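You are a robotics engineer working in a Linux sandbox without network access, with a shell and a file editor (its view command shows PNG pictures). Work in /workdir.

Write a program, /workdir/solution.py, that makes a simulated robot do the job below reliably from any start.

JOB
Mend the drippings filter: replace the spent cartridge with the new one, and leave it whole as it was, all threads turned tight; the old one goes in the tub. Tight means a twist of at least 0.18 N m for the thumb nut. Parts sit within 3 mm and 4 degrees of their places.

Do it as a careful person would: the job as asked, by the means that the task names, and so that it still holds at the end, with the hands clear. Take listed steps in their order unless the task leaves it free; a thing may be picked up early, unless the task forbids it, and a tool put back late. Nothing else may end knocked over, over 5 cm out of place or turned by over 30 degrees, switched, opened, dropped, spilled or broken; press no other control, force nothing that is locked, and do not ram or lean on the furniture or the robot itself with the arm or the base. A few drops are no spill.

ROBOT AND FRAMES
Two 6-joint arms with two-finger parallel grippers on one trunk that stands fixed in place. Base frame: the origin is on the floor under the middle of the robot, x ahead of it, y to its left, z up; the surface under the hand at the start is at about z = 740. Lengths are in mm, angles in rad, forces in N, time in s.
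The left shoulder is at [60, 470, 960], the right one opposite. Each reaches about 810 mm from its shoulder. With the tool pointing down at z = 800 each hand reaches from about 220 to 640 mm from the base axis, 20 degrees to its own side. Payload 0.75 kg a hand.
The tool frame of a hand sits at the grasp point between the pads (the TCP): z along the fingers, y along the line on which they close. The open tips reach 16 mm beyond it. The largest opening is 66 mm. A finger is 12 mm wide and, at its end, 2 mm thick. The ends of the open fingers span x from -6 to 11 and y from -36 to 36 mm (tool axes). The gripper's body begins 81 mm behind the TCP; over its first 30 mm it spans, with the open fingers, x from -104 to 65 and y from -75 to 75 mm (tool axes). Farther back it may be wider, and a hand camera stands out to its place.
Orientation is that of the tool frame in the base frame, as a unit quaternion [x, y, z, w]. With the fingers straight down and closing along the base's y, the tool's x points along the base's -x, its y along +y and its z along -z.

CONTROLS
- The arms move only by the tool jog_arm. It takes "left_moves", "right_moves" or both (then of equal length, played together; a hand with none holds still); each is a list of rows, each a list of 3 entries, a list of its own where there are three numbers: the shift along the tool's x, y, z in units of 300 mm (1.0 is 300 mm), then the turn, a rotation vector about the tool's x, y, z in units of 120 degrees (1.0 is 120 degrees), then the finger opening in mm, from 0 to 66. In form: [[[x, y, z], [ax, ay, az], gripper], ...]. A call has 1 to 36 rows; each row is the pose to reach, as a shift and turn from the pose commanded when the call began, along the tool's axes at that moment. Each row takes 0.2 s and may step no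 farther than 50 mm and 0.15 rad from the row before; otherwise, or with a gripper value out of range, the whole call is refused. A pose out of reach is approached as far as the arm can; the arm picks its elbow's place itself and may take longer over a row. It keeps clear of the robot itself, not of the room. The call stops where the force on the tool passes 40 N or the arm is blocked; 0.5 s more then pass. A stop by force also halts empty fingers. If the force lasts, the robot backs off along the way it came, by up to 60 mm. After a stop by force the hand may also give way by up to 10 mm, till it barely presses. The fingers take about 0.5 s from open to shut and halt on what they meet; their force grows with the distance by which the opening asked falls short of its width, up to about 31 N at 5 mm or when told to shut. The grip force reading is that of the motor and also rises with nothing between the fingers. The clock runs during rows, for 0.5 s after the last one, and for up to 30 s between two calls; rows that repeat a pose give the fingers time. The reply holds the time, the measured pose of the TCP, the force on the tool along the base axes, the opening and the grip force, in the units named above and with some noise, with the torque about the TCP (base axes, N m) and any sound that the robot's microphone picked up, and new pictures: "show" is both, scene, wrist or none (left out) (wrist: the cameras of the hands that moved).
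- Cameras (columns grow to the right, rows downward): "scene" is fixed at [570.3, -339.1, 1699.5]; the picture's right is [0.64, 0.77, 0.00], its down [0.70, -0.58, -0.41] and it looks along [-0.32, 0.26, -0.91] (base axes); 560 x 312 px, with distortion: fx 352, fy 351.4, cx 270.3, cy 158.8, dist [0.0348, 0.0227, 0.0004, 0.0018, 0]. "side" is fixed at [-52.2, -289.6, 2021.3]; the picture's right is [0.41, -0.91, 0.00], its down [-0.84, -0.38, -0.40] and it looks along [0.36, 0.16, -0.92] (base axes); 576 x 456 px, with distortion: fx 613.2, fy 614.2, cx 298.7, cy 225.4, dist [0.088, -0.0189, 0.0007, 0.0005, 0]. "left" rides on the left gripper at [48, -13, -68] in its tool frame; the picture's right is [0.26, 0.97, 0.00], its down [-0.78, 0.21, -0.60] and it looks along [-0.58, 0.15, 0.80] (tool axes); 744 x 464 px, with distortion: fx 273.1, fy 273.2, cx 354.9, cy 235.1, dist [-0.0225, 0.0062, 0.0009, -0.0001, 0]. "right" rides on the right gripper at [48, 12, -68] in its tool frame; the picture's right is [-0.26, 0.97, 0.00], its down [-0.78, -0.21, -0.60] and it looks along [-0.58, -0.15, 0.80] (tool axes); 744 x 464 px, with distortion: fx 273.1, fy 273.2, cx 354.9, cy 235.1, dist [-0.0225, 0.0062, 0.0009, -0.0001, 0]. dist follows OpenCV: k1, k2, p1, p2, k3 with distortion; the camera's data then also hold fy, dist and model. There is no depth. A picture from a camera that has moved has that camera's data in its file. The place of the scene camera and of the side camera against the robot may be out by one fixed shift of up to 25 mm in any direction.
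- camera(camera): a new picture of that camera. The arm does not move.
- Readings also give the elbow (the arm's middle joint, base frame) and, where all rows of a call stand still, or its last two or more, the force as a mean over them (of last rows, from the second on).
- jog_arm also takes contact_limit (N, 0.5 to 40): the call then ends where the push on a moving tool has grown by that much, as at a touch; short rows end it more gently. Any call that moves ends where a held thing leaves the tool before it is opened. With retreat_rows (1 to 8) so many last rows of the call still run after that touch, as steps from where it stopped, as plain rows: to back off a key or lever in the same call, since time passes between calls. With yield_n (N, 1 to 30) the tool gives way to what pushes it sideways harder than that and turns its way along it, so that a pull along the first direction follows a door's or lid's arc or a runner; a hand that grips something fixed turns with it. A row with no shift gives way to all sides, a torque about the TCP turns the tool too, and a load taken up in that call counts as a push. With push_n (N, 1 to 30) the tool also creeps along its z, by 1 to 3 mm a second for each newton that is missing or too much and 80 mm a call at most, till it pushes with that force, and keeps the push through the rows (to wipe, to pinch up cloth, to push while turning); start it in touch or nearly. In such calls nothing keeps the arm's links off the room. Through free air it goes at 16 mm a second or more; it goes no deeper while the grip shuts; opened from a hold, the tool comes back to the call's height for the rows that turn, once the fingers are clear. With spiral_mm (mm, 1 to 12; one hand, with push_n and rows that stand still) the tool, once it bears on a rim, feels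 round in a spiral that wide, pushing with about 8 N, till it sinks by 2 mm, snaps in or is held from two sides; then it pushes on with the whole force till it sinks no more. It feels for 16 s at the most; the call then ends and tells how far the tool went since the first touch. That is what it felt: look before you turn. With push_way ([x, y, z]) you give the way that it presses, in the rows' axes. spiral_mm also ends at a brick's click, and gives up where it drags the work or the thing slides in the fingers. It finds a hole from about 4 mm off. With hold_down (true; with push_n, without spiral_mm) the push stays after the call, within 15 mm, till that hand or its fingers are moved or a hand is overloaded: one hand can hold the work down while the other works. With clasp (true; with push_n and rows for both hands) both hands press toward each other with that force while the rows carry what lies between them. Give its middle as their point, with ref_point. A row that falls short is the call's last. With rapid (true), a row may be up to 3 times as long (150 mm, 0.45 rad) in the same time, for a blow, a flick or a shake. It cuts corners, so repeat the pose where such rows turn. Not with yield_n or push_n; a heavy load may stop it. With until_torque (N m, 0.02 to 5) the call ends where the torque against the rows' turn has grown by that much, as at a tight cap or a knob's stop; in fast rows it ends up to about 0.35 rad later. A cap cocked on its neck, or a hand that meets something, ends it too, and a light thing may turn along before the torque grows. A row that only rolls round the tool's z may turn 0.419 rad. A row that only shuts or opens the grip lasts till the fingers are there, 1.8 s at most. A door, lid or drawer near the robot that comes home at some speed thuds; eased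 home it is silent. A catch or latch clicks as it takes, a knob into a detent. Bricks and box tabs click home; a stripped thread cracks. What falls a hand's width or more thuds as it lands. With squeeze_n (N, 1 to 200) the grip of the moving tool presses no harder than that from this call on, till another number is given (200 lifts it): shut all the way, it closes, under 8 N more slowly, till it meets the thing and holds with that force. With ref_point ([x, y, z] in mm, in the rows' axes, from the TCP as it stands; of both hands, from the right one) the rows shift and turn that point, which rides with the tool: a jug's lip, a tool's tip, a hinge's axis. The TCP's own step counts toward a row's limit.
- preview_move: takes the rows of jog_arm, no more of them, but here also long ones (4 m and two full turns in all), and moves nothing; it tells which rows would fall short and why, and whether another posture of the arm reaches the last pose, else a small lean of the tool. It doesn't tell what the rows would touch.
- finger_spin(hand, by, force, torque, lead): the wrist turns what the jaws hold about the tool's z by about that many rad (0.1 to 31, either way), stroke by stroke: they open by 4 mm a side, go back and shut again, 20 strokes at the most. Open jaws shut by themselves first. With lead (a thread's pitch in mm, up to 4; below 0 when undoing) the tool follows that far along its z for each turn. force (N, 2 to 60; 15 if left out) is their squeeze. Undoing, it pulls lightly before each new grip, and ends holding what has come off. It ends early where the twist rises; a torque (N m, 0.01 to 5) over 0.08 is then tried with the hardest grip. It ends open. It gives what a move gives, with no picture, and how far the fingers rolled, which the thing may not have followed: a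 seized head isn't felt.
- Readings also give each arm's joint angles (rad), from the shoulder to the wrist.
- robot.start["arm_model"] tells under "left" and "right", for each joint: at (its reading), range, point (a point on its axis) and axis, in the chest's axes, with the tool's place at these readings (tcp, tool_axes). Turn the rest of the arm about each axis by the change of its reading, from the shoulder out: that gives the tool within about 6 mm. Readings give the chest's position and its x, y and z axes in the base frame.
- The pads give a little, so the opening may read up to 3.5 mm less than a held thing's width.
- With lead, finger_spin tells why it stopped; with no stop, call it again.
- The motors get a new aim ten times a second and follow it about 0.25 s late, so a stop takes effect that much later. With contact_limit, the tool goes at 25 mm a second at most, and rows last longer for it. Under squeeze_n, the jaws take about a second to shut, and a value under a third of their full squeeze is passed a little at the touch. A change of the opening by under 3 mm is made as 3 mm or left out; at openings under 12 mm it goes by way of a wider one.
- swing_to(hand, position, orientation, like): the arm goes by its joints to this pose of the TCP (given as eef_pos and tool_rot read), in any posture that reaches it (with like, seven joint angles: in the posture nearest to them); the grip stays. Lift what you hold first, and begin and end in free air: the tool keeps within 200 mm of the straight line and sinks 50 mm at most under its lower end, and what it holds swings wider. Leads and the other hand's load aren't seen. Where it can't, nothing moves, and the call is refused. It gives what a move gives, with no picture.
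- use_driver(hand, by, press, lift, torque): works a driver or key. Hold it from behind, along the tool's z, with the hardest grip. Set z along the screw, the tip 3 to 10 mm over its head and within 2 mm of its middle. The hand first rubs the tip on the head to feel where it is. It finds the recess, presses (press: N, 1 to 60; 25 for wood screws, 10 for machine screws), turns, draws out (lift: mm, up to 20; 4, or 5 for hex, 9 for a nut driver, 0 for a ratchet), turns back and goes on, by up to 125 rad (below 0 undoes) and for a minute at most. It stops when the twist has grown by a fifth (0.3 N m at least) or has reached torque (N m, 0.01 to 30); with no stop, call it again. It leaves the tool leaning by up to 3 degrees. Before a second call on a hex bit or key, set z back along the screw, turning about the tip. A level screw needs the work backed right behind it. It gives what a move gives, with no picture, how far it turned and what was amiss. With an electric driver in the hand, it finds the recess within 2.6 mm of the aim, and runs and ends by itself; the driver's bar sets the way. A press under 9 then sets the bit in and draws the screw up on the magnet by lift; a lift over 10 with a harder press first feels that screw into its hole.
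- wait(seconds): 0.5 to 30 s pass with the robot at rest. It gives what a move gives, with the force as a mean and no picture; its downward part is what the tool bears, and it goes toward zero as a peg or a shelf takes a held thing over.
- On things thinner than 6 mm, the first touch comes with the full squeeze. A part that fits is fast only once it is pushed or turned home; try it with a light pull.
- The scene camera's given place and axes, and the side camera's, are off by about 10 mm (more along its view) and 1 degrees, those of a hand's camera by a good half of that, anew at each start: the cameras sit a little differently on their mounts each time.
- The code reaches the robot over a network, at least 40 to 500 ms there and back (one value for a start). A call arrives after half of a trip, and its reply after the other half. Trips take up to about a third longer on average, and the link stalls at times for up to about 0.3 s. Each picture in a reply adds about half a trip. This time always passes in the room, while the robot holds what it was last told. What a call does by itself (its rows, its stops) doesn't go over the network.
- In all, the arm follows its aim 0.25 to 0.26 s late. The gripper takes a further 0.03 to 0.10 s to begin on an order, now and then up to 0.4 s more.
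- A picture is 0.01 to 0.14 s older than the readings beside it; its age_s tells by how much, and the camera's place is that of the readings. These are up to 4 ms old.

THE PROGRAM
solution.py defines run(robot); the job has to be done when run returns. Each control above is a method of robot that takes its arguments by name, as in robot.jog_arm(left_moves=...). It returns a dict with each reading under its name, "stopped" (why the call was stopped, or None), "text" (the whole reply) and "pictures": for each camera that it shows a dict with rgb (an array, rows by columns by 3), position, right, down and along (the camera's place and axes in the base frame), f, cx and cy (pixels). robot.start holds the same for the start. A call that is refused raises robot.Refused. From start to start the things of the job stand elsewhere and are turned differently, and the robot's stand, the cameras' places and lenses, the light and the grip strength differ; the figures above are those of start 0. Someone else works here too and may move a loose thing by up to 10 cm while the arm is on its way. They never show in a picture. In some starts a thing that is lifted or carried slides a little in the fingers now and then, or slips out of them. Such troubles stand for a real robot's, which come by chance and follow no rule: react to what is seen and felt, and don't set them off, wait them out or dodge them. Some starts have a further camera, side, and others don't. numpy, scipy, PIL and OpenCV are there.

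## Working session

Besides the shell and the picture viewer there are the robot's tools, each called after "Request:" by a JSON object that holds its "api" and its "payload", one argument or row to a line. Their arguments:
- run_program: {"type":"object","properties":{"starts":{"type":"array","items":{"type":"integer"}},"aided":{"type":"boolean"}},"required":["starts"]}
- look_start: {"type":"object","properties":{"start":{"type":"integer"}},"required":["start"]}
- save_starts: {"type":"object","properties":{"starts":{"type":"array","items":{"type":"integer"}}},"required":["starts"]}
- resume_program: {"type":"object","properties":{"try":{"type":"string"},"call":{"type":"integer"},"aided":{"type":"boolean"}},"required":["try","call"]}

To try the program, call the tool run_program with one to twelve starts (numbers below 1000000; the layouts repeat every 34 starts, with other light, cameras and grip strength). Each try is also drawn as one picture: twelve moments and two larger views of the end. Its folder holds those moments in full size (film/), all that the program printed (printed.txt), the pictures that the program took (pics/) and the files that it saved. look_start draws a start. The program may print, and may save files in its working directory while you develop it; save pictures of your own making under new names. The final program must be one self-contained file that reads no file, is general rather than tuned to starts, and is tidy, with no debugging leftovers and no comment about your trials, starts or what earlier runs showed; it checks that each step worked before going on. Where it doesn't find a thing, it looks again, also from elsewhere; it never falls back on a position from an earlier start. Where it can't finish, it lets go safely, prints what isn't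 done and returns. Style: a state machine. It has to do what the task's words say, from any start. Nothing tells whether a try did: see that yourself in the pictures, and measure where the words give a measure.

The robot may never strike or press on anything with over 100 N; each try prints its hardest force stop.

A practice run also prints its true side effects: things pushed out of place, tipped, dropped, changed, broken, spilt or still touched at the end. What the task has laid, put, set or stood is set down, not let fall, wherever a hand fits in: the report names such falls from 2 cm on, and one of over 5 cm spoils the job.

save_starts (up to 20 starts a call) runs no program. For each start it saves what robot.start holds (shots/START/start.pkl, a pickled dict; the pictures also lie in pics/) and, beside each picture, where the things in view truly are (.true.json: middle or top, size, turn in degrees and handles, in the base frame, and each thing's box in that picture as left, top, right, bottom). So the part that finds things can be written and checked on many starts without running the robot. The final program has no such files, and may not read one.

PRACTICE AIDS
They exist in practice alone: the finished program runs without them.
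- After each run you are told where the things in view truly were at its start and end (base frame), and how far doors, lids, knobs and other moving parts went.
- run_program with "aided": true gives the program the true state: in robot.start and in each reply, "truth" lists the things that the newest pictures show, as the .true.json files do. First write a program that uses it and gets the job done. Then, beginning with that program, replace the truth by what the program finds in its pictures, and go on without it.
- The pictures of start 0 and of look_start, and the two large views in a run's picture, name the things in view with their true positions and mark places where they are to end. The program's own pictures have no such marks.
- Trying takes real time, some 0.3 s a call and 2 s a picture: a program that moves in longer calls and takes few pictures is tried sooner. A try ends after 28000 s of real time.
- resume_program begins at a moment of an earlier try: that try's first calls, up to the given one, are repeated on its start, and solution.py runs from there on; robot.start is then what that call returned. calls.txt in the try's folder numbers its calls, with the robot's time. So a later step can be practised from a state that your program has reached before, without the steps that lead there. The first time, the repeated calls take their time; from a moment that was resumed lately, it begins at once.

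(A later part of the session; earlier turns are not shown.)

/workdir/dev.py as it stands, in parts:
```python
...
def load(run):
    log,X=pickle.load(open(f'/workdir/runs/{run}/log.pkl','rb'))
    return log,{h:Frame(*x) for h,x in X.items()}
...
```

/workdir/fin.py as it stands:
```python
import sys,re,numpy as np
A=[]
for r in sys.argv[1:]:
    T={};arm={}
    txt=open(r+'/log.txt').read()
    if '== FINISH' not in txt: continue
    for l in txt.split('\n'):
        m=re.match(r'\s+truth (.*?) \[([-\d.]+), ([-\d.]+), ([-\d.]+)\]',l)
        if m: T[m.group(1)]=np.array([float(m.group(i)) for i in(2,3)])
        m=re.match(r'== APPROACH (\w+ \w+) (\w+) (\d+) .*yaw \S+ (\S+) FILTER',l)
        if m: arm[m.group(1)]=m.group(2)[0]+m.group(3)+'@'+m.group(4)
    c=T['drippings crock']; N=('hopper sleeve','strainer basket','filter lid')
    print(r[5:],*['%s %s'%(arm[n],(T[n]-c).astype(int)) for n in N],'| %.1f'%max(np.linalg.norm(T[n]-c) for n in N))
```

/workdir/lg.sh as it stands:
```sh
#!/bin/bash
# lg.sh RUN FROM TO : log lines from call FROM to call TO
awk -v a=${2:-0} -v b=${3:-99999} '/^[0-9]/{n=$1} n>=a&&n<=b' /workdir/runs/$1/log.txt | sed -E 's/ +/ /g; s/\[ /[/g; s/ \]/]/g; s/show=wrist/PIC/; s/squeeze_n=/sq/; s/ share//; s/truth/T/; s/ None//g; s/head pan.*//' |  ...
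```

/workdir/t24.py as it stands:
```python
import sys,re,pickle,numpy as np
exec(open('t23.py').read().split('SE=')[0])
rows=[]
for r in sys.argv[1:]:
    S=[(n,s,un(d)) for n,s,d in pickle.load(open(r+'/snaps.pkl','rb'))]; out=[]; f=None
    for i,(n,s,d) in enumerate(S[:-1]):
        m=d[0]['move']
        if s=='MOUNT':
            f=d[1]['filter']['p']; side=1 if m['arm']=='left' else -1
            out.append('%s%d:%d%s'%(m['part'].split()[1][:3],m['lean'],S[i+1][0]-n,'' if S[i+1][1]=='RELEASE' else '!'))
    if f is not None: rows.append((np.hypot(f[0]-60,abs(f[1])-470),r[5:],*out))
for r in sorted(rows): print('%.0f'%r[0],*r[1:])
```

Request:
{"api": "run_program", "payload": {
  "starts": [39,32,30,35,36,37,38,40,42,43,44,61],
  "aided": true
}}

```text
start 39: the program ran to its end; ended at 811 s after 468 calls; force stops 0; side effects: none; picture: runs/039_start39/film.png
truly, at the start (base frame, mm): drippings crock middle [305.0, -70.0, 816.0], turned -81.0 degrees; new cartridge middle [498.0, 73.0, 757.0], turned 81.0 degrees; hopper sleeve middle [305.0, -70.0, 875.0], turned -81.0 degrees; strainer basket middle [305.0, -70.0, 918.0], turned -81.0 degrees; filter lid middle [305.0, -70.0, 945.0], turned -81.0 degrees; scrap top [398.0, -280.0, 744.0], turned -114.0 degrees; tub middle [398.0, -280.0, 760.0], turned -114.0 degrees
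truly, at the end (base frame, mm): drippings crock middle [305.0, -71.0, 816.0], turned -82.0 degrees; red seal disc middle [305.0, -71.0, 831.0], turned -82.0 degrees; new cartridge middle [306.0, -71.0, 851.0], turned 56.0 degrees; clamp disc middle [306.0, -71.0, 874.0], turned -80.0 degrees; hopper sleeve middle [304.0, -71.0, 875.0], turned -83.0 degrees; strainer basket middle [305.0, -70.0, 918.0], turned -111.0 degrees; filter lid middle [305.0, -69.0, 945.0], turned -81.0 degrees; thumb nut middle [305.0, -71.0, 887.0], turned 21.0 degrees; spent cartridge middle [399.0, -281.0, 761.0], turned -110.0 degrees; scrap top [400.0, -279.0, 744.0], turned -114.0 degrees; tub middle [400.0, -279.0, 760.0], turned -114.0 degrees; kit label middle [347.0, 650.0, 815.0], turned -90.0 degrees
The new cartridge is in, the filter is whole and tight, and the spent one is in the tub.

start 32: the program ran to its end; ended at 1012 s after 517 calls; force stops 0; side effects: none; picture: runs/039_start32/film.png
truly, at the start (base frame, mm): drippings crock middle [432.0, 55.0, 816.0], turned -114.0 degrees; new cartridge middle [459.0, -177.0, 757.0], turned -158.0 degrees; hopper sleeve middle [432.0, 55.0, 875.0], turned -114.0 degrees; strainer basket middle [432.0, 55.0, 918.0], turned -114.0 degrees; filter lid middle [432.0, 55.0, 945.0], turned -114.0 degrees; scrap top [318.0, -360.0, 744.0], turned -122.0 degrees; kit label middle [397.0, 600.0, 815.0], turned -90.0 degrees; label feeder middle [423.0, 600.0, 777.0], turned -90.0 degrees; green box right inner wall middle [354.0, 758.0, 741.0], turned to 0.0 degrees (shut 90.0, open 0.0); green box right wall top middle [354.0, 793.0, 741.0], turned to 0.0 degrees (shut 90.0, open 0.0); tub middle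 [318.0, -360.0, 760.0], turned -122.0 degrees; green box right outer wall middle [354.0, 829.0, 741.0], turned to 0.0 degrees (shut 90.0, open 0.0); green box right front ear middle [256.0, 835.0, 741.0], turned to -0.0 degrees (shut 90.0, open 0.0); green box right back ear middle [452.0, 835.0, 741.0], turned to 0.0 degrees (shut 90.0, open 0.0); green box right lid wing middle [552.0, 849.0, 741.0], turned to 0.0 degrees (shut 90.0, open 0.0); green box middle [354.0, 970.0, 741.0], turned -90.0 degrees
truly, at the end (base frame, mm): drippings crock middle [429.0, 56.0, 816.0], turned -115.0 degrees; new cartridge middle [429.0, 57.0, 851.0], turned 158.0 degrees; hopper sleeve middle [430.0, 56.0, 875.0], turned -116.0 degrees; strainer basket middle [430.0, 55.0, 918.0], turned -113.0 degrees; filter lid middle [430.0, 55.0, 945.0], turned -130.0 degrees; spent cartridge middle [319.0, -359.0, 761.0], turned -64.0 degrees; scrap top [319.0, -359.0, 744.0], turned -122.0 degrees; tub middle [319.0, -359.0, 760.0], turned -122.0 degrees; kit label middle [397.0, 600.0, 815.0], turned -90.0 degrees; label feeder middle [423.0, 600.0, 777.0], turned -90.0 degrees
truly, parts that move: green box right inner wall turns from 90 (shut) to 0 (open) degrees: 0 at the start, 0 to 0 on the way, 0 at the end; green box right wall top turns from 90 (shut) to 0 (open) degrees: 0 at the start, 0 to 0 on the way, 0 at the end; green box right outer wall turns from 90 (shut) to 0 (open) degrees: 0 at the start, 0 to 0 on the way, 0 at the end; green box right front ear turns from 90 (shut) to 0 (open) degrees: -0 at the start, -0 to -0 on the way, -0 at the end; green box right back ear turns from 90 (shut) to 0 (open) degrees: 0 at the start, 0 to 0 on the way, 0 at the end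; green box right lid wing turns from 90 (shut) to 0 (open) degrees: 0 at the start, 0 to 0 on the way, 0 at the end
The new cartridge is in, the filter is whole and tight, and the spent one is in the tub.

start 30: the program ran to its end; ended at 778 s after 480 calls; force stops 0; side effects: none; picture: runs/039_start30/film.png
truly, at the start (base frame, mm): drippings crock middle [458.0, 64.0, 816.0], turned -51.0 degrees; new cartridge middle [576.0, -84.0, 757.0], turned 103.0 degrees; hopper sleeve middle [458.0, 64.0, 875.0], turned -51.0 degrees; strainer basket middle [458.0, 64.0, 918.0], turned -51.0 degrees; filter lid middle [458.0, 64.0, 945.0], turned -51.0 degrees; scrap top [425.0, -321.0, 744.0], turned -117.0 degrees; tub middle [425.0, -321.0, 760.0], turned -117.0 degrees
truly, at the end (base frame, mm): drippings crock middle [458.0, 65.0, 816.0], turned -51.0 degrees; new cartridge middle [459.0, 65.0, 851.0], turned 89.0 degrees; hopper sleeve middle [457.0, 64.0, 875.0], turned -55.0 degrees; strainer basket middle [457.0, 64.0, 918.0], turned -53.0 degrees; filter lid middle [456.0, 65.0, 945.0], turned -52.0 degrees; spent cartridge middle [420.0, -324.0, 761.0], turned -1.0 degrees; scrap top [426.0, -321.0, 744.0], turned -117.0 degrees; tub middle [426.0, -321.0, 760.0], turned -117.0 degrees
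The new cartridge is in, the filter is whole and tight, and the spent one is in the tub.

start 35: the program ran to its end; ended at 990 s after 508 calls; force stops 0; side effects: none; picture: runs/039_start35/film.png
truly, at the start (base frame, mm): drippings crock middle [489.0, 89.0, 816.0], turned -152.0 degrees; new cartridge middle [317.0, -32.0, 757.0], turned -129.0 degrees; hopper sleeve middle [489.0, 89.0, 875.0], turned -152.0 degrees; strainer basket middle [489.0, 89.0, 918.0], turned -152.0 degrees; filter lid middle [489.0, 89.0, 945.0], turned -152.0 degrees; scrap top [467.0, -313.0, 744.0], turned -110.0 degrees; kit label middle [397.0, 600.0, 815.0], turned -90.0 degrees; green box right inner wall middle [354.0, 758.0, 741.0], turned to 0.0 degrees (shut 90.0, open 0.0); label feeder middle [423.0, 600.0, 777.0], turned -90.0 degrees; green box right wall top middle [354.0, 793.0, 741.0], turned to 0.0 degrees (shut 90.0, open 0.0); green box right outer wall middle [354.0, 829.0, 741.0], turned to 0.0 degrees (shut 90.0, open 0.0); green box right front ear middle [256.0, 835.0, 741.0], turned to -0.0 degrees (shut 90.0, open 0.0); green box right back ear middle [451.0, 835.0, 741.0], turned to 0.0 degrees (shut 90.0, open 0.0); green box middle [354.0, 970.0, 741.0], turned -90.0 degrees; green box front wall middle [255.0, 970.0, 741.0], turned to 0.0 degrees (shut 90.0, open 0.0); green box right lid wing middle [552.0, 849.0, 741.0], turned to 0.0 degrees (shut 90.0, open 0.0)
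truly, at the end (base frame, mm): drippings crock middle [488.0, 90.0, 816.0], turned -153.0 degrees; new cartridge middle [489.0, 89.0, 851.0], turned -108.0 degrees; hopper sleeve middle [489.0, 89.0, 875.0], turned -156.0 degrees; strainer basket middle [489.0, 89.0, 918.0], turned -152.0 degrees; filter lid middle [488.0, 89.0, 945.0], turned -153.0 degrees; spent cartridge middle [464.0, -314.0, 761.0], turned -104.0 degrees; scrap top [467.0, -313.0, 744.0], turned -110.0 degrees; kit label middle [397.0, 600.0, 815.0], turned -90.0 degrees; tub middle [467.0, -313.0, 760.0], turned -110.0 degrees; label feeder middle [423.0, 600.0, 777.0], turned -90.0 degrees
truly, parts that move: green box right inner wall turns from 90 (shut) to 0 (open) degrees: 0 at the start, 0 to 0 on the way, 0 at the end; green box right wall top turns from 90 (shut) to 0 (open) degrees: 0 at the start, 0 to 0 on the way, 0 at the end; green box right outer wall turns from 90 (shut) to 0 (open) degrees: 0 at the start, 0 to 0 on the way, 0 at the end; green box right front ear turns from 90 (shut) to 0 (open) degrees: -0 at the start, -0 to -0 on the way, -0 at the end; green box right back ear turns from 90 (shut) to 0 (open) degrees: 0 at the start, 0 to 0 on the way, 0 at the end; green box front wall turns from 90 (shut) to 0 (open) degrees: 0 at the start, 0 to 0 on the way, 0 at the end; green box right lid wing turns from 90 (shut) to 0 (open) degrees: 0 at the start, 0 to 0 on the way, 0 at the end
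The new cartridge is in, the filter is whole and tight, and the spent one is in the tub.

start 36: the program ran to its end; ended at 868 s after 511 calls; force stops 0; side effects: none; picture: runs/039_start36/film.png
truly, at the start (base frame, mm): drippings crock middle [357.0, 52.0, 816.0], turned -140.0 degrees; new cartridge middle [339.0, -135.0, 757.0], turned -139.0 degrees; hopper sleeve middle [357.0, 52.0, 875.0], turned -140.0 degrees; strainer basket middle [357.0, 52.0, 918.0], turned -140.0 degrees; filter lid middle [357.0, 52.0, 945.0], turned -140.0 degrees; scrap top [383.0, -277.0, 744.0], turned -102.0 degrees; tub middle [383.0, -277.0, 760.0], turned -102.0 degrees; drippings filter leaflet middle [603.0, -66.0, 873.0], turned -87.0 degrees
truly, at the end (base frame, mm): drippings crock middle [356.0, 53.0, 816.0], turned -141.0 degrees; new cartridge middle [357.0, 54.0, 851.0], turned -25.0 degrees; hopper sleeve middle [356.0, 53.0, 875.0], turned -143.0 degrees; strainer basket middle [356.0, 53.0, 918.0], turned -140.0 degrees; filter lid middle [356.0, 53.0, 945.0], turned -141.0 degrees; spent cartridge middle [383.0, -275.0, 761.0], turned -111.0 degrees; scrap top [385.0, -276.0, 744.0], turned -102.0 degrees; tub middle [385.0, -276.0, 760.0], turned -102.0 degrees
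truly, parts that move: green box right lid wing turns from 90 (shut) to 0 (open) degrees: 0 at the start, 0 to 0 on the way, 0 at the end; green box right inner wall turns from 90 (shut) to 0 (open) degrees: 0 at the start, 0 to 0 on the way, 0 at the end; green box right outer wall turns from 90 (shut) to 0 (open) degrees: 0 at the start, 0 to 0 on the way, 0 at the end; green box right front ear turns from 90 (shut) to 0 (open) degrees: -0 at the start, -0 to -0 on the way, -0 at the end
The new cartridge is in, the filter is whole and tight, and the spent one is in the tub.

start 37: the program ran to its end; ended at 795 s after 491 calls; force stops 0; side effects: none; picture: runs/039_start37/film.png
truly, at the start (base frame, mm): drippings crock middle [412.0, 47.0, 816.0], turned -82.0 degrees; new cartridge middle [379.0, -172.0, 757.0], turned -40.0 degrees; hopper sleeve middle [412.0, 47.0, 875.0], turned -82.0 degrees; strainer basket middle [412.0, 47.0, 918.0], turned -82.0 degrees; filter lid middle [412.0, 47.0, 945.0], turned -82.0 degrees; scrap top [358.0, -333.0, 744.0], turned -125.0 degrees; tub middle [358.0, -333.0, 760.0], turned -125.0 degrees
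truly, at the end (base frame, mm): drippings crock middle [412.0, 48.0, 816.0], turned -82.0 degrees; new cartridge middle [412.0, 49.0, 851.0], turned 78.0 degrees; hopper sleeve middle [412.0, 47.0, 875.0], turned -87.0 degrees; strainer basket middle [412.0, 47.0, 918.0], turned -83.0 degrees; filter lid middle [411.0, 46.0, 945.0], turned -83.0 degrees; spent cartridge middle [348.0, -327.0, 761.0], turned -32.0 degrees; scrap top [358.0, -332.0, 744.0], turned -125.0 degrees; tub middle [358.0, -332.0, 760.0], turned -125.0 degrees
The new cartridge is in, the filter is whole and tight, and the spent one is in the tub.

start 38: the program ran to its end; ended at 888 s after 479 calls; force stops 0; side effects: none; picture: runs/039_start38/film.png
truly, at the start (base frame, mm): drippings crock middle [300.0, -41.0, 816.0], turned -119.0 degrees; new cartridge middle [480.0, 60.0, 757.0], turned 137.0 degrees; hopper sleeve middle [300.0, -41.0, 875.0], turned -119.0 degrees; strainer basket middle [300.0, -41.0, 918.0], turned -119.0 degrees; filter lid middle [300.0, -41.0, 945.0], turned -119.0 degrees; scrap top [353.0, -284.0, 744.0], turned -82.0 degrees; tub middle [353.0, -284.0, 760.0], turned -82.0 degrees
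truly, at the end (base frame, mm): drippings crock middle [300.0, -42.0, 816.0], turned -119.0 degrees; red seal disc middle [300.0, -43.0, 831.0], turned -119.0 degrees; new cartridge middle [300.0, -43.0, 851.0], turned 115.0 degrees; hopper sleeve middle [301.0, -43.0, 875.0], turned -119.0 degrees; strainer basket middle [300.0, -42.0, 918.0], turned -120.0 degrees; filter lid middle [300.0, -43.0, 945.0], turned -119.0 degrees; spent cartridge middle [354.0, -282.0, 761.0], turned -147.0 degrees; scrap top [355.0, -282.0, 744.0], turned -82.0 degrees; tub middle [355.0, -282.0, 760.0], turned -82.0 degrees
The new cartridge is in, the filter is whole and tight, and the spent one is in the tub.

start 40: the program ran to its end; ended at 904 s after 500 calls; force stops 0; side effects: none; picture: runs/039_start40/film.png
truly, at the start (base frame, mm): drippings crock middle [431.0, 64.0, 816.0], turned -51.0 degrees; new cartridge middle [378.0, -136.0, 757.0], turned 132.0 degrees; hopper sleeve middle [431.0, 64.0, 875.0], turned -51.0 degrees; strainer basket middle [431.0, 64.0, 918.0], turned -51.0 degrees; filter lid middle [431.0, 64.0, 945.0], turned -51.0 degrees; scrap top [524.0, -317.0, 744.0], turned -99.0 degrees; tub middle [524.0, -317.0, 760.0], turned -99.0 degrees
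truly, at the end (base frame, mm): drippings crock middle [425.0, 63.0, 816.0], turned -56.0 degrees; new cartridge middle [426.0, 63.0, 851.0], turned 75.0 degrees; hopper sleeve middle [426.0, 63.0, 875.0], turned -58.0 degrees; strainer basket middle [425.0, 64.0, 918.0], turned -56.0 degrees; filter lid middle [425.0, 65.0, 945.0], turned -58.0 degrees; spent cartridge middle [521.0, -320.0, 761.0], turned -147.0 degrees; scrap top [525.0, -317.0, 744.0], turned -99.0 degrees; kit label middle [447.0, 650.0, 815.0], turned -90.0 degrees
The new cartridge is in, the filter is whole and tight, and the spent one is in the tub.

start 42: the program ran to its end; ended at 949 s after 526 calls; force stops 0; side effects: none; picture: runs/039_start42/film.png
truly, at the start (base frame, mm): drippings crock middle [360.0, -16.0, 816.0], turned -89.0 degrees; new cartridge middle [485.0, 145.0, 757.0], turned -167.0 degrees; hopper sleeve middle [360.0, -16.0, 875.0], turned -89.0 degrees; strainer basket middle [360.0, -16.0, 918.0], turned -89.0 degrees; filter lid middle [360.0, -16.0, 945.0], turned -89.0 degrees; scrap top [403.0, -223.0, 744.0], turned -19.0 degrees; tub middle [403.0, -223.0, 760.0], turned -19.0 degrees
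truly, at the end (base frame, mm): drippings crock middle [360.0, -17.0, 816.0], turned -90.0 degrees; new cartridge middle [360.0, -18.0, 851.0], turned -163.0 degrees; hopper sleeve middle [360.0, -17.0, 875.0], turned -91.0 degrees; strainer basket middle [360.0, -16.0, 918.0], turned -92.0 degrees; filter lid middle [360.0, -16.0, 945.0], turned -90.0 degrees; spent cartridge middle [399.0, -224.0, 761.0], turned -154.0 degrees; tub middle [405.0, -222.0, 760.0], turned -19.0 degrees
The new cartridge is in, the filter is whole and tight, and the spent one is in the tub.

start 43: the program ran to its end; ended at 908 s after 518 calls; force stops 0; side effects: none; picture: runs/039_start43/film.png
truly, at the start (base frame, mm): drippings crock middle [444.0, 151.0, 816.0], turned -44.0 degrees; new cartridge middle [473.0, -40.0, 757.0], turned -134.0 degrees; hopper sleeve middle [444.0, 151.0, 875.0], turned -44.0 degrees; strainer basket middle [444.0, 151.0, 918.0], turned -44.0 degrees; filter lid middle [444.0, 151.0, 945.0], turned -44.0 degrees; scrap top [517.0, -208.0, 744.0], turned -5.0 degrees; tub middle [517.0, -208.0, 760.0], turned -5.0 degrees
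truly, at the end (base frame, mm): drippings crock middle [444.0, 152.0, 816.0], turned -44.0 degrees; new cartridge middle [444.0, 151.0, 851.0], turned -66.0 degrees; hopper sleeve middle [443.0, 152.0, 875.0], turned -47.0 degrees; strainer basket middle [443.0, 151.0, 918.0], turned -45.0 degrees; filter lid middle [444.0, 150.0, 945.0], turned -43.0 degrees; spent cartridge middle [511.0, -215.0, 761.0], turned -97.0 degrees; scrap top [517.0, -208.0, 744.0], turned -5.0 degrees; kit label middle [397.0, 650.0, 815.0], turned -90.0 degrees; label feeder middle [423.0, 650.0, 777.0], turned -90.0 degrees
truly, parts that move: green box right inner wall turns from 90 (shut) to 0 (open) degrees: 0 at the start, 0 to 0 on the way, 0 at the end; green box right wall top turns from 90 (shut) to 0 (open) degrees: 0 at the start, 0 to 0 on the way, 0 at the end
The new cartridge is in, the filter is whole and tight, and the spent one is in the tub.

start 44: the program ran to its end; ended at 929 s after 587 calls; force stops 0; side effects: none; picture: runs/039_start44/film.png
truly, at the start (base frame, mm): drippings crock middle [419.0, 157.0, 816.0], turned -45.0 degrees; new cartridge middle [425.0, -112.0, 757.0], turned 65.0 degrees; hopper sleeve middle [419.0, 157.0, 875.0], turned -45.0 degrees; strainer basket middle [419.0, 157.0, 918.0], turned -45.0 degrees; filter lid middle [419.0, 157.0, 945.0], turned -45.0 degrees; scrap top [351.0, -293.0, 744.0], turned -88.0 degrees; tub middle [351.0, -293.0, 760.0], turned -88.0 degrees
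truly, at the end (base frame, mm): drippings crock middle [418.0, 157.0, 816.0], turned -46.0 degrees; new cartridge middle [418.0, 157.0, 851.0], turned 61.0 degrees; hopper sleeve middle [418.0, 158.0, 875.0], turned -48.0 degrees; strainer basket middle [418.0, 158.0, 918.0], turned -45.0 degrees; filter lid middle [418.0, 158.0, 945.0], turned -45.0 degrees; spent cartridge middle [346.0, -294.0, 761.0], turned 6.0 degrees; scrap top [352.0, -293.0, 744.0], turned -88.0 degrees; tub middle [352.0, -293.0, 760.0], turned -88.0 degrees
truly, parts that move: green box right inner wall turns from 90 (shut) to 0 (open) degrees: 0 at the start, 0 to 0 on the way, 0 at the end; green box right wall top turns from 90 (shut) to 0 (open) degrees: 0 at the start, 0 to 0 on the way, 0 at the end; green box right outer wall turns from 90 (shut) to 0 (open) degrees: 0 at the start, 0 to 0 on the way, 0 at the end
setback at call 305 MOUNT the new cartridge doesn't go on
setback at call 556 APPROACH the filter lid isn't where it was
The new cartridge is in, the filter is whole and tight, and the spent one is in the tub.

start 61: the program ran to its end; ended at 814 s after 506 calls; force stops 0; side effects: none; picture: runs/039_start61/film.png
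truly, at the start (base frame, mm): drippings crock middle [363.0, 21.0, 816.0], turned -124.0 degrees; new cartridge middle [306.0, -126.0, 757.0], turned -174.0 degrees; hopper sleeve middle [363.0, 21.0, 875.0], turned -124.0 degrees; strainer basket middle [363.0, 21.0, 918.0], turned -124.0 degrees; filter lid middle [363.0, 21.0, 945.0], turned -124.0 degrees; scrap top [401.0, -314.0, 744.0], turned -73.0 degrees; tub middle [401.0, -314.0, 760.0], turned -73.0 degrees; drippings filter leaflet middle [662.0, -83.0, 873.0], turned -90.0 degrees
truly, at the end (base frame, mm): drippings crock middle [362.0, 22.0, 816.0], turned -124.0 degrees; new cartridge middle [363.0, 22.0, 851.0], turned 145.0 degrees; hopper sleeve middle [362.0, 22.0, 875.0], turned -125.0 degrees; strainer basket middle [362.0, 22.0, 918.0], turned -123.0 degrees; filter lid middle [362.0, 22.0, 945.0], turned -129.0 degrees; spent cartridge middle [395.0, -311.0, 761.0], turned -96.0 degrees; scrap top [403.0, -313.0, 744.0], turned -73.0 degrees; tub middle [403.0, -313.0, 760.0], turned -73.0 degrees; kit label middle [347.0, 650.0, 815.0], turned -90.0 degrees; label feeder middle [373.0, 650.0, 777.0], turned -90.0 degrees
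The new cartridge is in, the filter is whole and tight, and the spent one is in the tub.
```

```bash
cd /workdir; python3 fin.py runs/039_*; python3 t24.py runs/039_*; python3 tight.py runs/039_* | sed -E 's/\([^)]*\) ?//g'; python3 t25.py runs/039_* > tmp/t25.txt; cut -c1-150 tmp/t25.txt
```

```text
039_start30 l0@14 [-1 -1] l15@-47 [-1 -1] l15@-47 [-2  0] | 2.0
039_start32 l0@12 [1 0] l15@-48 [ 1 -1] l15@-48 [ 1 -1] | 1.4
039_start35 l0@18 [ 1 -1] l15@-42 [ 1 -1] l15@-42 [ 0 -1] | 1.4
039_start36 l0@-35 [0 0] l0@-55 [0 0] l0@-55 [0 0] | 0.0
039_start37 l0@9 [ 0 -1] l15@-51 [ 0 -1] l15@-51 [-1 -2] | 2.2
039_start38 r0@41 [ 1 -1] r0@61 [0 0] r0@61 [ 0 -1] | 1.4
039_start39 l0@23 [-1  0] r0@60 [0 1] r0@60 [0 2] | 2.0
039_start40 l0@11 [1 0] l15@-49 [0 1] l15@-49 [0 2] | 2.0
039_start42 l0@2 [0 0] l15@-58 [0 1] r15@57 [0 1] | 1.0
039_start43 l0@-21 [-1  0] l0@-41 [-1 -1] l0@-41 [ 0 -2] | 2.0
039_start44 l0@-42 [0 1] l0@-42 [0 1] l0@-42 [0 1] | 1.0
039_start61 l0@4 [0 0] l15@-56 [0 0] l15@-56 [0 0] | 0.0
463 039_start39 car15:18 dis0:11 nut0:8 sle0:11 bas0:14 lid0:6
475 039_start44 car15:42! car0:16 dis0:16 nut0:15 sle0:14 bas0:12 lid0:10
489 039_start38 car15:15 dis0:16 nut0:10 sle0:10 bas0:15 lid0:18
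501 039_start43 car30:14 dis0:13 nut0:11 sle0:23 bas0:12 lid0:12
509 039_start36 car15:15 dis0:11 nut0:14 sle0:18 bas0:13 lid0:10
542 039_start61 car15:18 dis0:9 nut0:9 sle0:10 bas15:17 lid15:12
544 039_start40 car30:18 dis0:10 nut0:7 sle0:10 bas15:14 lid15:10
546 039_start42 car15:17 dis0:14 nut0:7 sle0:17 bas15:19 lid15:13
546 039_start32 car30:18 dis0:14 nut0:26 sle0:13 bas15:18 lid15:10
547 039_start37 car30:14 dis0:12 nut0:17 sle0:14 bas15:12 lid15:14
572 039_start30 car30:14 dis0:9 nut0:15 sle0:9 bas15:10 lid15:10
572 039_start35 car15:18 dis0:15 nut0:15 sle0:16 bas15:10 lid15:12
039_start30 grip 31 Fz 15 STOP 16 25 21 18 16 14 21 24 25 27 36 39 
039_start32 NOSTOP 8 5 10 7 8 10 5 12 11 10 5 5 7 10 14 10 16 18 21 23 30 29 27 38 
039_start35 grip 33 Fz 18 STOP 11 12 20 18 19 19 20 27 40 30 
039_start36 NOSTOP 7 5 5 6 8 9 5 5 5 6 3 6 6 6 15 6 28 24 19 24 26 30 36 33 
039_start37 grip 33 Fz 10 STOP 13 13 15 31 33 30 
039_start38 grip 32 Fz 11 STOP 14 15 28 27 30 35 31 
039_start39 grip 33 Fz 15 STOP 13 19 17 24 32 38 
039_start40 grip 32 Fz 17 STOP 13 9 11 22 16 17 20 29 24 30 24 29 21 22 20 10 19 21 31 29 41 
039_start42 grip 33 Fz 16 STOP 16 19 21 20 25 26 25 21 15 8 14 41 33 34 
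039_start43 NOSTOP 4 6 13 6 7 4 5 7 5 10 11 4 11 8 16 19 20 23 29 25 21 44 37 
039_start44 grip 31 Fz 10 STOP 11 18 19 20 23 23 28 34 38 
039_start61 NOSTOP 10 8 11 11 6 10 10 7 14 12 7 13 11 16 13 19 20 20 25 27 33 38 
039_start30 cartridge 243 before [0.1 0.1 3.7] after [-0.4 -0.9 -6.3] 1.0 next [ -0.1  -0.2 -15. ] Fz -2.0 -1.0 gap 51.3 51.3 RETRY
039_start30 disc 272 before [ 0.2 -0.1  4.4] after [ 0.2  0.1 -4.6] 0.2 next [  0.1   0.1 -10.7] Fz 2.0 1.0 gap 52.9 52.9 RETRY
039_start30 nut 299 before [ 0.3 -0.4  4.2] after [-0.1  0.5  0.1] 0.5 next [-1.1  1.  -5.1] Fz 4.0 4.0 gap 26.7 26.7 RETRY
039_start32 cartridge 249 before [0.5 0.3 4.3] after [-0.   0.6 -2.5] 0.6 next [ -0.5   1.2 -11.4] Fz 4.0 -1.0 gap 50.5 50.5 RETRY
039_start32 disc 280 before [ 0.7 -0.4  4.3] after [ 0.  -0.2 -1.8] 0.2 next [-0.4 -0.1 -8.7] Fz 3.0 -2.0 gap 53.8 53.8 RETRY
039_start32 nut 305 before [ 0.3 -0.5  4.3] after [ 0.3 -0.6 -0.3] 0.6 next [-0.5 -0.4  0. ] Fz 2.0 6.0 gap 27.4 27.4 RETRY
039_start32 nut 313 before [ 0.6 -0.7  5.1] after [ 0.2 -0.7 -0.6] 0.7 next [-0.5 -0.3 -1.1] Fz 2.0 4.0 gap 27.4 27.2 RETRY
039_start32 nut 321 before [ 0.3 -0.3  2.8] after [-0.6  0.2 -4.5] 0.6 next [-0.8  0.2 -6.2] Fz 3.0 4.0 gap 27.2 27.2 RETRY
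039_start35 cartridge 261 before [ 0.8 -0.7  4.3] after [ 0.7 -0.3 -3.3] 0.8 next [ -0.2  -0.2 -11.8] Fz -1.0 0.0 gap 51.5 51.5 RETRY
039_start35 disc 294 before [ 0.3 -0.2  2.9] after [-0.  -0.  -7.3] 0.0 next [ -0.2  -0.  -15.5] Fz 0.0 1.0 gap 52.8 52.8 RETRY
039_start35 nut 322 before [-0.3  0.1  3.6] after [-0.4  0.5 -2. ] 0.6 next [-1.   0.6 -5.2] Fz 4.0 3.0 gap 26.9 26.9 RETRY
039_start36 cartridge 262 before [0.7 0.4 3.5] after [ 0.3 -0.3 -4.5] 0.5 next [  0.   -0.2 -12.4] Fz -2.0 0.0 gap 51.3 51.3 RETRY
039_start36 disc 291 before [ 0.4 -0.3  3.4] after [-0.1 -0.  -7.4] 0.1 next [  0.3  -0.5 -15.8] Fz -1.0 -2.0 gap 53.7 53.7 RETRY
039_start36 nut 316 before [ 0.8 -0.2  2.8] after [ 0.8 -0.1 -0.5] 0.8 next [ 0.3 -0.1 -0.5] Fz 8.0 5.0 gap 27.0 27.0 RETRY
039_start36 nut 321 before [ 0.6 -0.8  3.7] after [ 0.5 -0.5 -0.5] 0.7 next [-0.3 -0.  -5.8] Fz 6.0 2.0 gap 27.0 27.0 RETRY
039_start37 cartridge 242 before [-0.   0.1  2.4] after [-0.5 -0.2 -4.7] 0.6 next [ -0.4  -0.2 -13.9] Fz 2.0 3.0 gap 50.8 50.8 RETRY
039_start37 disc 272 before [ 0.3 -0.3  4.4] after [ 0.1  0.2 -1.3] 0.2 next [ 0.2 -0.1 -8.8] Fz 3.0 4.0 gap 53.5 53.5 RETRY
039_start37 nut 303 before [ 0.3 -0.7  2.8] after [-0.2 -0.5 -1.1] 0.5 next [-0.2 -0.4 -5.7] Fz 5.0 7.0 gap 27.1 27.1 RETRY
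039_start38 cartridge 236 before [ 0.5 -0.5  3.6] after [ 0.7 -1.4 -0.6] 1.6 next [ 0.3 -0.3 -9.7] Fz 5.0 4.0 gap 50.4 50.4 RETRY
039_start38 disc 268 before [0.5 0.7 5.6] after [0.2 0.7 0.9] 0.8 next [-0.6  0.3 -7.3] Fz 3.0 4.0 gap 52.5 52.5 RETRY
039_start38 nut 295 before [0.4 0.6 3.4] after [-0.3  0.5 -5.4] 0.5 next [ 0.1  0.6 -5.6] Fz 2.0 19.0 gap 27.3 27.3 RETRY
039_start39 cartridge 248 before [-0.2 -0.   4.3] after [ 0.2 -0.5 -1.2] 0.6 next [ 0.2  0.4 -9.3] Fz 4.0 0.0 gap 51.1 51.1 RETRY
039_start39 disc 276 before [0.9 0.7 4. ] after [ 0.2 -0.5 -5.7] 0.5 next [  0.2   0.  -15.2] Fz -1.0 -2.0 gap 53.9 53.9 RETRY
039_start39 nut 300 before [0.1 1.1 3.1] after [ 0.5  0.7 -4.8] 0.9 next [ 0.3  0.3 -5.8] Fz 2.0 6.0 gap 26.7 26.7 RETRY
039_start40 cartridge 260 before [0.6 0.5 2.7] after [ 0.3  0.3 -3.7] 0.4 next [ -0.2   0.1 -11.3] Fz 3.0 0.0 gap 50.2 50.2 RETRY
039_start40 disc 287 before [ 0.2 -0.3  2.4] after [-0.6 -0.1 -5.3] 0.6 next [ -0.6  -0.  -16.4] Fz 1.0 4.0 gap 52.5 52.5 RETRY
039_start40 nut 309 before [0.6 0.3 3.9] after [-1.3 -0.1 -4.3] 1.3 next [-1.  -0.3 -5.3] Fz -3.0 6.0 gap 26.7 26.7 RETRY
039_start42 cartridge 262 before [-0.5 -0.1  3.6] after [-0.5 -0.  -2.8] 0.5 next [ -0.2   0.4 -10.5] Fz 2.0 0.0 gap 50.4 50.4 RETRY
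039_start42 disc 294 before [-0.3  0.5  3.3] after [-0.5 -0.1 -3.6] 0.5 next [ 0.6  0.4 -9.6] Fz -1.0 1.0 gap 53.4 53.4 RETRY
039_start42 nut 316 before [0.7 0.8 2.8] after [-0.   0.2 -6.1] 0.2 next [ 0.1  0.6 -6.4] Fz 0.0 5.0 gap 27.4 27.2 RETRY
039_start43 cartridge 267 before [ 0.1 -0.4  3.3] after [-0.   0.  -4.5] 0.0 next [ -0.4  -0.1 -12.4] Fz 2.0 4.0 gap 50.9 50.9 RETRY
039_start43 disc 296 before [ 0.6 -0.2  5.6] after [ 0.1  0.2 -1.7] 0.3 next [-0.   0.  -9.6] Fz 0.0 4.0 gap 52.6 52.6 RETRY
039_start43 nut 321 before [0.  0.  4.9] after [ 0.   0.1 -0.8] 0.1 next [-0.4  0.2 -5.6] Fz 5.0 14.0 gap 26.8 26.8 RETRY
039_start44 cartridge 274 before [ 0.3 -0.2  4.6] after [0.  0.1 0.3] 0.1 next [ 2.  -1.8 -0.6] Fz 4.0 16.0 gap 51.0 50.8 RETRY
039_start44 cartridge 284 before [ 0.2 -0.2  4.8] after [-0.   0.  -1.2] 0.0 next [-0.2  0.5 -1.2] Fz 4.0 6.0 gap 50.5 50.5 RETRY
039_start44 cartridge 292 before [ 0.8 -0.7  6.2] after [ 0.1 -1.1  0.1] 1.1 next [ 0.3 -0.9 -1.4] Fz 5.0 16.0 gap 50.5 50.5 RETRY
039_start44 cartridge 301 before [0.8 0.  4.1] after [ 1.4 -0.2  0. ] 1.4 next [ 1.8 -1.2 -1.6] Fz 8.0 17.0 gap 50.5 50.5 RETRY
039_start44 cartridge 331 before [0.6 0.1 4.1] after [ 0.5  0.3 -1.4] 0.6 next [ -1.4   0.4 -14.5] Fz 5.0 3.0 gap 50.5 50.5 RETRY
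039_start44 disc 365 before [ 0.4 -0.5  4.1] after [-0.3 -0.2 -3.7] 0.3 next [ -1.2   0.7 -13.3] Fz 1.0 3.0 gap 52.7 52.7 RETRY
039_start44 nut 397 before [ 0.7 -0.2  4.9] after [ 0.1 -0.3 -0.9] 0.3 next [-0.9 -0.1 -6. ] Fz 6.0 15.0 gap 27.0 27.0 RETRY
039_start61 cartridge 271 before [0.7 0.  3.8] after [ 0.9  0.1 -6. ] 0.9 next [ -0.5   0.8 -12.9] Fz -3.0 0.0 gap 51.3 51.3 RETRY
039_start61 disc 298 before [0.2 0.2 2.9] after [-0.4  0.8 -6.3] 0.8 next [  0.5  -0.5 -13. ] Fz -1.0 0.0 gap 53.4 53.4 RETRY
039_start61 nut 320 before [0.6 0.1 4.7] after [ 0.3  0.7 -2.3] 0.7 next [ 0.3  0.4 -5.6] Fz 1.0 3.0 gap 26.7 26.7 RETRY
43 [ 0.6  0.6  3.9 -2.9] [0.3 0.4 0.9 2.3] [0.6 0.8 1.  1.3 1.6]
```

```bash
cd /workdir; ./lg.sh 039_start44 255 305 130 | grep -v -E "fit sees_tipped|T (hopp|stra|filter|spent|clamp|thumb)"
```

```text
255 l 28 t 446.3 [441.4 -23.2 811.8] [12.2 -9.5] F [-1 0 4] Tz 0.04 roll 0.39 gap 65.9 
256 l 1 PIC t 447.2 [441.3 -23.3 811.5] [12.2 -9.5] F [-1 0 4] Tz 0.05 roll 0.39 gap 65.9 
 fit see 0.60/221 [440.4 -27. 738.9] [0.1 0.5] moved [-1. -5.7 -2.4] 
257 l 3 t 449.3 [441.3 -27.5 784.1] [11.7 -9.6] F [-12 16 2] Tz -0.03 roll 0.39 gap 65.9 
258 l 1 PIC t 450.1 [441.4 -27.8 784.] [11.7 -9.7] F [-12 15 3] Tz -0.05 roll 0.39 gap 65.9 
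 fit see 0.60/264 [440.9 -26.8 738.7] [0. 0.7] moved [0.5 0.1 -0.2] 
== GRASP new cartridge rise 6.2
259 l 3 t 451.8 [443.8 -29.1 768.6] [11.8 -9.9] F [-12 16 3] Tz 0.02 roll 0.39 gap 65.9 
260 l 1 t 452.6 [442.5 -27.5 765.] [11.3 -9.2] F [-13 15 2] Tz 0.0 roll 0.39 gap 65.9 
261 l 2 sq200 t 453.9 [442.4 -27.6 765.] [11.3 -9.2] F [-9 13 2] Tz 0.01 roll 0.39 gap 51.0 
262 l 4 t 455.4 [442.2 -27.7 790.6] [11.2 -9.2] F [-1 1 -6] Tz -0.01 roll 0.38 gap 51.0 
263 l 1 PIC t 456.2 [442.6 -27.9 791.] [11.2 -9.3] F [0 1 -7] Tz -0.02 roll 0.38 gap 51.0 
 T new cartridge [450.0, -17.0, 783.0] 70.0 0
 fit see_held 0.70/207 [440.2 -26.2 766.1] [1.2 -0.2] moved [-0.9 1. 3.9] 
== MOUNT new cartridge rise 6.2
264 l 16 t 460.8 [415.7 153.4 935.4] [10.7 -10.9] F [-2 0 3] Tz 0.01 roll 0.05 gap 51.0 
265 l 1 PIC t 461.6 [415. 153.7 934.] [10.4 -10.7] F [-4 2 1] Tz 0.06 roll 0.05 gap 51.0 
 T new cartridge [418.0, 164.0, 926.0] 65.0 1
 fit see_held 0.66/208 [412.9 155.3 909.1] [1. 0.3] moved [0.2 -0. 2.5] 
 fit see_filter 0.72/248 [412.9 149.1 827.5] [1.1 -1.5] moved [1.8 -5.3 -0.9] 
266 l 3 t 463.6 [415.8 144.9 921.2] [10.4 -9.] F [-9 8 -2] Tz 0.01 roll 0.09 gap 51.0 
267 l 1 t 464.5 [416. 144.6 921.1] [10.4 -9.1] F [-2 2 2] Tz 0.03 roll 0.09 gap 51.0 
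268 l 1 t 465.3 [415.8 144.8 921.] [10.4 -9.] F [-1 1 -3] Tz 0.04 roll 0.09 gap 51.0 
269 l 1 t 466.2 [416.8 145.2 921.1] [10.6 -8.9] F [2 -2 0] Tz 0.03 roll 0.09 gap 51.0 
270 l 1 PIC t 467.0 [416.8 145.1 921.1] [10.6 -8.9] F [3 -2 0] Tz 0.02 roll 0.09 gap 51.0 
 T new cartridge [420.0, 155.0, 914.0] 65.0 1
 fit see_held 0.68/208 [414.7 147.5 896.3] [0.9 -1.5] moved [0. -0. 2.5] 
 fit see_filter 0.68/255 [413. 149.2 827.1] [3.1 -0.5] moved [0. 0. -0.3] 
271 l 1 t 468.4 [419.4 146. 921.6] [8.8 -10.] F [-11 8 -2] Tz 0.01 roll 0.05 gap 51.0 
272 l 1 t 469.2 [419.8 147.1 920.3] [8.6 -9.7] F [-5 4 0] Tz -0.05 roll 0.07 gap 51.0 
273 l 1 t 470.1 [420.2 146.6 920.4] [8.8 -9.9] F [1 -1 -1] Tz -0.07 roll 0.07 gap 51.0 
274 l 1 PIC t 470.9 [420.3 146.3 920.9] [8.8 -9.9] F [1 -1 -1] Tz -0.02 roll 0.07 gap 51.0 
 T new cartridge [423.0, 157.0, 913.0] 66.0 2
 fit see_held 0.69/208 [417.2 148.2 896.2] [2.9 -0.4] moved [0. -0. 2.6] 
 fit see_filter 0.68/253 [413.3 149. 827.6] [3.2 -0.5] moved [0.3 -0.2 0.5] 
275 l 1 t 472.2 [420. 146.6 916.6] [8.5 -9.6] F [-5 3 4] Tz 0.0 roll 0.07 gap 50.8 
276 l 3 t 473.5 [422. 144.7 915.7] [9. -10.5] F [5 -4 16] Tz -0.03 roll 0.05 gap 50.8 
277 l 1 PIC t 474.4 [422.2 144.5 915.6] [9.1 -10.5] F [3 -4 14] Tz -0.05 roll 0.05 gap 50.5 
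 T new cartridge [425.0, 154.0, 908.0] 64.0 8
 fit see_held 0.53/202 [419.2 146.2 890.2] [4.4 -2.7] moved [-0.2 -0. -3.2] 
278 l 1 t 476.2 [419.9 144.4 920.9] [10. -12.4] F [11 -10 0] Tz -0.03 roll 0.04 gap 50.5 
279 l 1 t 477.1 [419.3 147.3 921.1] [9.9 -11.7] F [-6 5 -4] Tz 0.04 roll 0.06 gap 50.5 
280 l 1 t 477.9 [419.4 147.1 921.3] [9.9 -11.8] F [-3 4 -2] Tz 0.0 roll 0.04 gap 50.5 
281 l 1 t 478.8 [420.1 146.6 922.] [10. -11.9] F [-5 4 -3] Tz 0.01 roll 0.04 gap 50.5 
282 l 1 PIC t 479.6 [420.1 146.3 922.3] [10. -11.9] F [-6 6 -3] Tz 0.0 roll 0.04 gap 50.5 
 T new cartridge [423.0, 156.0, 915.0] 64.0 6
 fit see_held 0.56/206 [416.7 148.4 897.7] [6. -2.5] moved [-0.6 0.9 3.4] 
 fit see_filter 0.69/246 [413.1 149. 827.] [1.1 -1.2] moved [-0.1 0. -0.5] 
283 l 3 t 481.4 [416.3 145.9 920.4] [14.5 -13.2] F [11 -8 -1] Tz -0.02 roll 0.09 gap 50.5 
284 l 1 PIC t 482.2 [416.1 146.1 920.4] [14.5 -13.2] F [10 -8 0] Tz 0.03 roll 0.09 gap 50.5 
 T new cartridge [420.0, 155.0, 913.0] 64.0 2
 fit see_held 0.74/204 [414.6 147.7 895.8] [1.8 -2.3] moved [-0.2 0.1 2.7] 
 fit see_filter 0.69/249 [413.2 149.1 827.] [1.1 -1.1] moved [0.1 0.1 0.] 
285 l 1 t 483.6 [415.9 146.3 914.4] [14.1 -12.8] F [-6 5 4] Tz 0.02 roll 0.09 gap 50.5 
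286 l 3 t 484.8 [415.7 146.8 914.4] [15.4 -14.6] F [3 -4 6] Tz 0.0 roll 0.07 gap 50.5 
287 l 1 PIC t 485.7 [415.7 146.8 914.4] [15.4 -14.6] F [2 -3 7] Tz -0.04 roll 0.07 gap 50.5 
 T new cartridge [419.0, 156.0, 907.0] 64.0 1
 fit see_held 0.71/204 [414.7 147.8 889.7] [0.8 -0.7] moved [0. -0. -2.5] 
288 l 1 t 487.4 [416.8 145.9 920.5] [15.2 -14.4] F [0 0 -7] Tz 0.0 roll 0.07 gap 50.5 
289 l 1 t 488.3 [416.7 146. 921.3] [15.1 -14.3] F [-2 1 -2] Tz -0.01 roll 0.07 gap 50.5 
290 l 1 t 489.1 [415.9 146.7 918.6] [14.8 -13.8] F [-6 6 0] Tz -0.02 roll 0.08 gap 50.5 
291 l 1 t 490.0 [416.3 146.2 921.2] [15.1 -14.1] F [10 -9 -1] Tz -0.04 roll 0.09 gap 50.5 
292 l 1 PIC t 490.8 [416.4 146.3 921.9] [15.2 -14.2] F [10 -9 -1] Tz -0.05 roll 0.09 gap 50.5 
 T new cartridge [420.0, 155.0, 915.0] 65.0 1
 fit see_held 0.74/205 [415.2 147.3 897.2] [1.2 -1.] moved [0. -0. 2.5] 
 fit see_filter 0.68/248 [413.4 149.1 827.] [0.9 -1.] moved [0.2 -0. -0.] 
293 l 1 t 492.2 [415.7 145.9 915.8] [14.8 -13.9] F [2 -2 5] Tz -0.02 roll 0.09 gap 50.5 
294 l 3 t 493.4 [415.9 146.1 914.3] [15.7 -14.6] F [0 0 16] Tz 0.09 roll 0.08 gap 50.5 
295 l 1 PIC t 494.3 [415.9 146.3 914.1] [15.8 -14.6] F [-1 2 14] Tz 0.06 roll 0.08 gap 50.5 
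 T new cartridge [420.0, 155.0, 907.0] 64.0 2
 fit see_held 0.72/204 [414.5 147.6 889.6] [1.9 -2.] moved [-0.4 0.4 -2.3] 
296 l 1 t 496.0 [414.5 147.3 920.4] [16.7 -15.5] F [9 -8 0] Tz 0.0 roll 0.08 gap 50.5 
297 l 1 t 496.9 [416.1 146.5 921.7] [17.2 -15.8] F [0 0 4] Tz -0.03 roll 0.09 gap 50.5 
298 l 1 t 497.7 [416.1 146.3 919.5] [17.1 -15.7] F [-2 3 2] Tz -0.04 roll 0.09 gap 50.5 
299 l 1 t 498.6 [415. 147.8 918.8] [16.8 -15.3] F [-2 2 -2] Tz -0.01 roll 0.09 gap 50.5 
300 l 1 t 499.4 [415.9 147.4 919.2] [17.1 -15.3] F [0 0 0] Tz -0.02 roll 0.11 gap 50.5 
301 l 1 PIC t 500.3 [416.2 147. 919.5] [17.2 -15.4] F [-1 1 -1] Tz -0.04 roll 0.11 gap 50.5 
 T new cartridge [420.0, 156.0, 912.0] 65.0 1
 fit see_held 0.76/204 [415.3 147.8 895.] [0.8 -1.] moved [0. 0.1 2.5] 
 fit see_filter 0.67/253 [413.4 148.9 826.9] [1. -1.] moved [0. -0.1 -0.1] 
302 l 1 t 501.6 [416.8 146.8 915.4] [17. -15.2] F [-5 5 8] Tz 0.02 roll 0.11 gap 50.5 
303 l 3 t 502.9 [417.2 145.8 913.8] [17.4 -16.3] F [1 -2 17] Tz 0.0 roll 0.08 gap 50.5 
304 l 1 PIC t 503.7 [416.9 145.9 913.7] [17.4 -16.3] F [1 -1 15] Tz -0.02 roll 0.08 gap 50.5 
 T new cartridge [421.0, 155.0, 907.0] 63.0 6
 fit see_held 0.43/206 [412.7 148.9 896.6] [-0.5 -1.1] moved [-3.6 2.5 5.] 
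305 l 3 t 505.9 [419.3 143.9 926.1] [16.1 -16.7] F [-1 0 -8] Tz -0.02 roll 0.04 gap 50.5 
== SETBACK the new cartridge doesn't go on
== CHOOSE rise 6.2
== SET_DOWN new cartridge rise 6.2
```

```bash
cd /workdir; cat > t29.py <<'E'
import sys,pickle,numpy as np
import solution as S
np.set_printoptions(suppress=True,precision=2,linewidth=200)
rows={}
for run in sys.argv[1:]:
    log,model=pickle.load(open(f'{run}/log2.pkl','rb')); F=pickle.load(open(f'{run}/fits.pkl','rb'))
    by={}
    for f in F: by.setdefault(f[0],{})[f[1]]=f
    for n,d in by.items():
        if 'see_held' in d and 'see_filter' in d:
            h,f=d['see_held'],d['see_filter']
            part=[p for p in (S.NEW,S.DISC,S.NUT) if p.shape.edges==h[2][0]]
            if not part or not 885<h[4][0][2]<902: continue
            part=part[0]; T={t['name']:t for t in log[n-1][2].get('truth',[])}
            if part.name not in T or 'drippings crock' not in T or T[part.name].get('tilt',0)>3: continue
            true=(np.array(T[part.name]['centre'])-T['drippings crock']['centre'])[:2]
            mid=h[4][0]+h[4][1]*part.height/2; d0=mid-f[4][0]
            rows.setdefault(part.name,[]).append((run,true,d0[:2],f[4][1][:2]*d0[2]))
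for k,R in rows.items():
    # weight each run alike
    from collections import Counter
    c=Counter(r[0] for r in R); w=np.array([1/c[r[0]] for r in R])[:,None]
    T,D,A=(np.array([r[i] for r in R]) for i in (1,2,3))
    print(k,len(c),'tilt part rms',np.sqrt((w*A**2).sum()/w.sum()/2),'best w',(w*(D-T)*A).sum()/(w*A*A).sum(),*['w%.1f: %.2f'%(x,np.sqrt((w*(T-D+x*A)**2).sum()/w.sum()/2)) for x in (0,.3,.5,.7,1)])
E
python3 t29.py runs/03[1469]_*
```

```text
new cartridge 41 tilt part rms 0.8035828622511773 best w 0.4329365032472591 w0.0: 0.61 w0.3: 0.51 w0.5: 0.50 w0.7: 0.54 w1.0: 0.67
clamp disc 41 tilt part rms 0.8895581161941128 best w 0.1623206666003033 w0.0: 0.56 w0.3: 0.55 w0.5: 0.62 w0.7: 0.72 w1.0: 0.92
thumb nut 39 tilt part rms 0.8122060202332748 best w 0.11376890200029843 w0.0: 0.50 w0.3: 0.51 w0.5: 0.58 w0.7: 0.68 w1.0: 0.87
```

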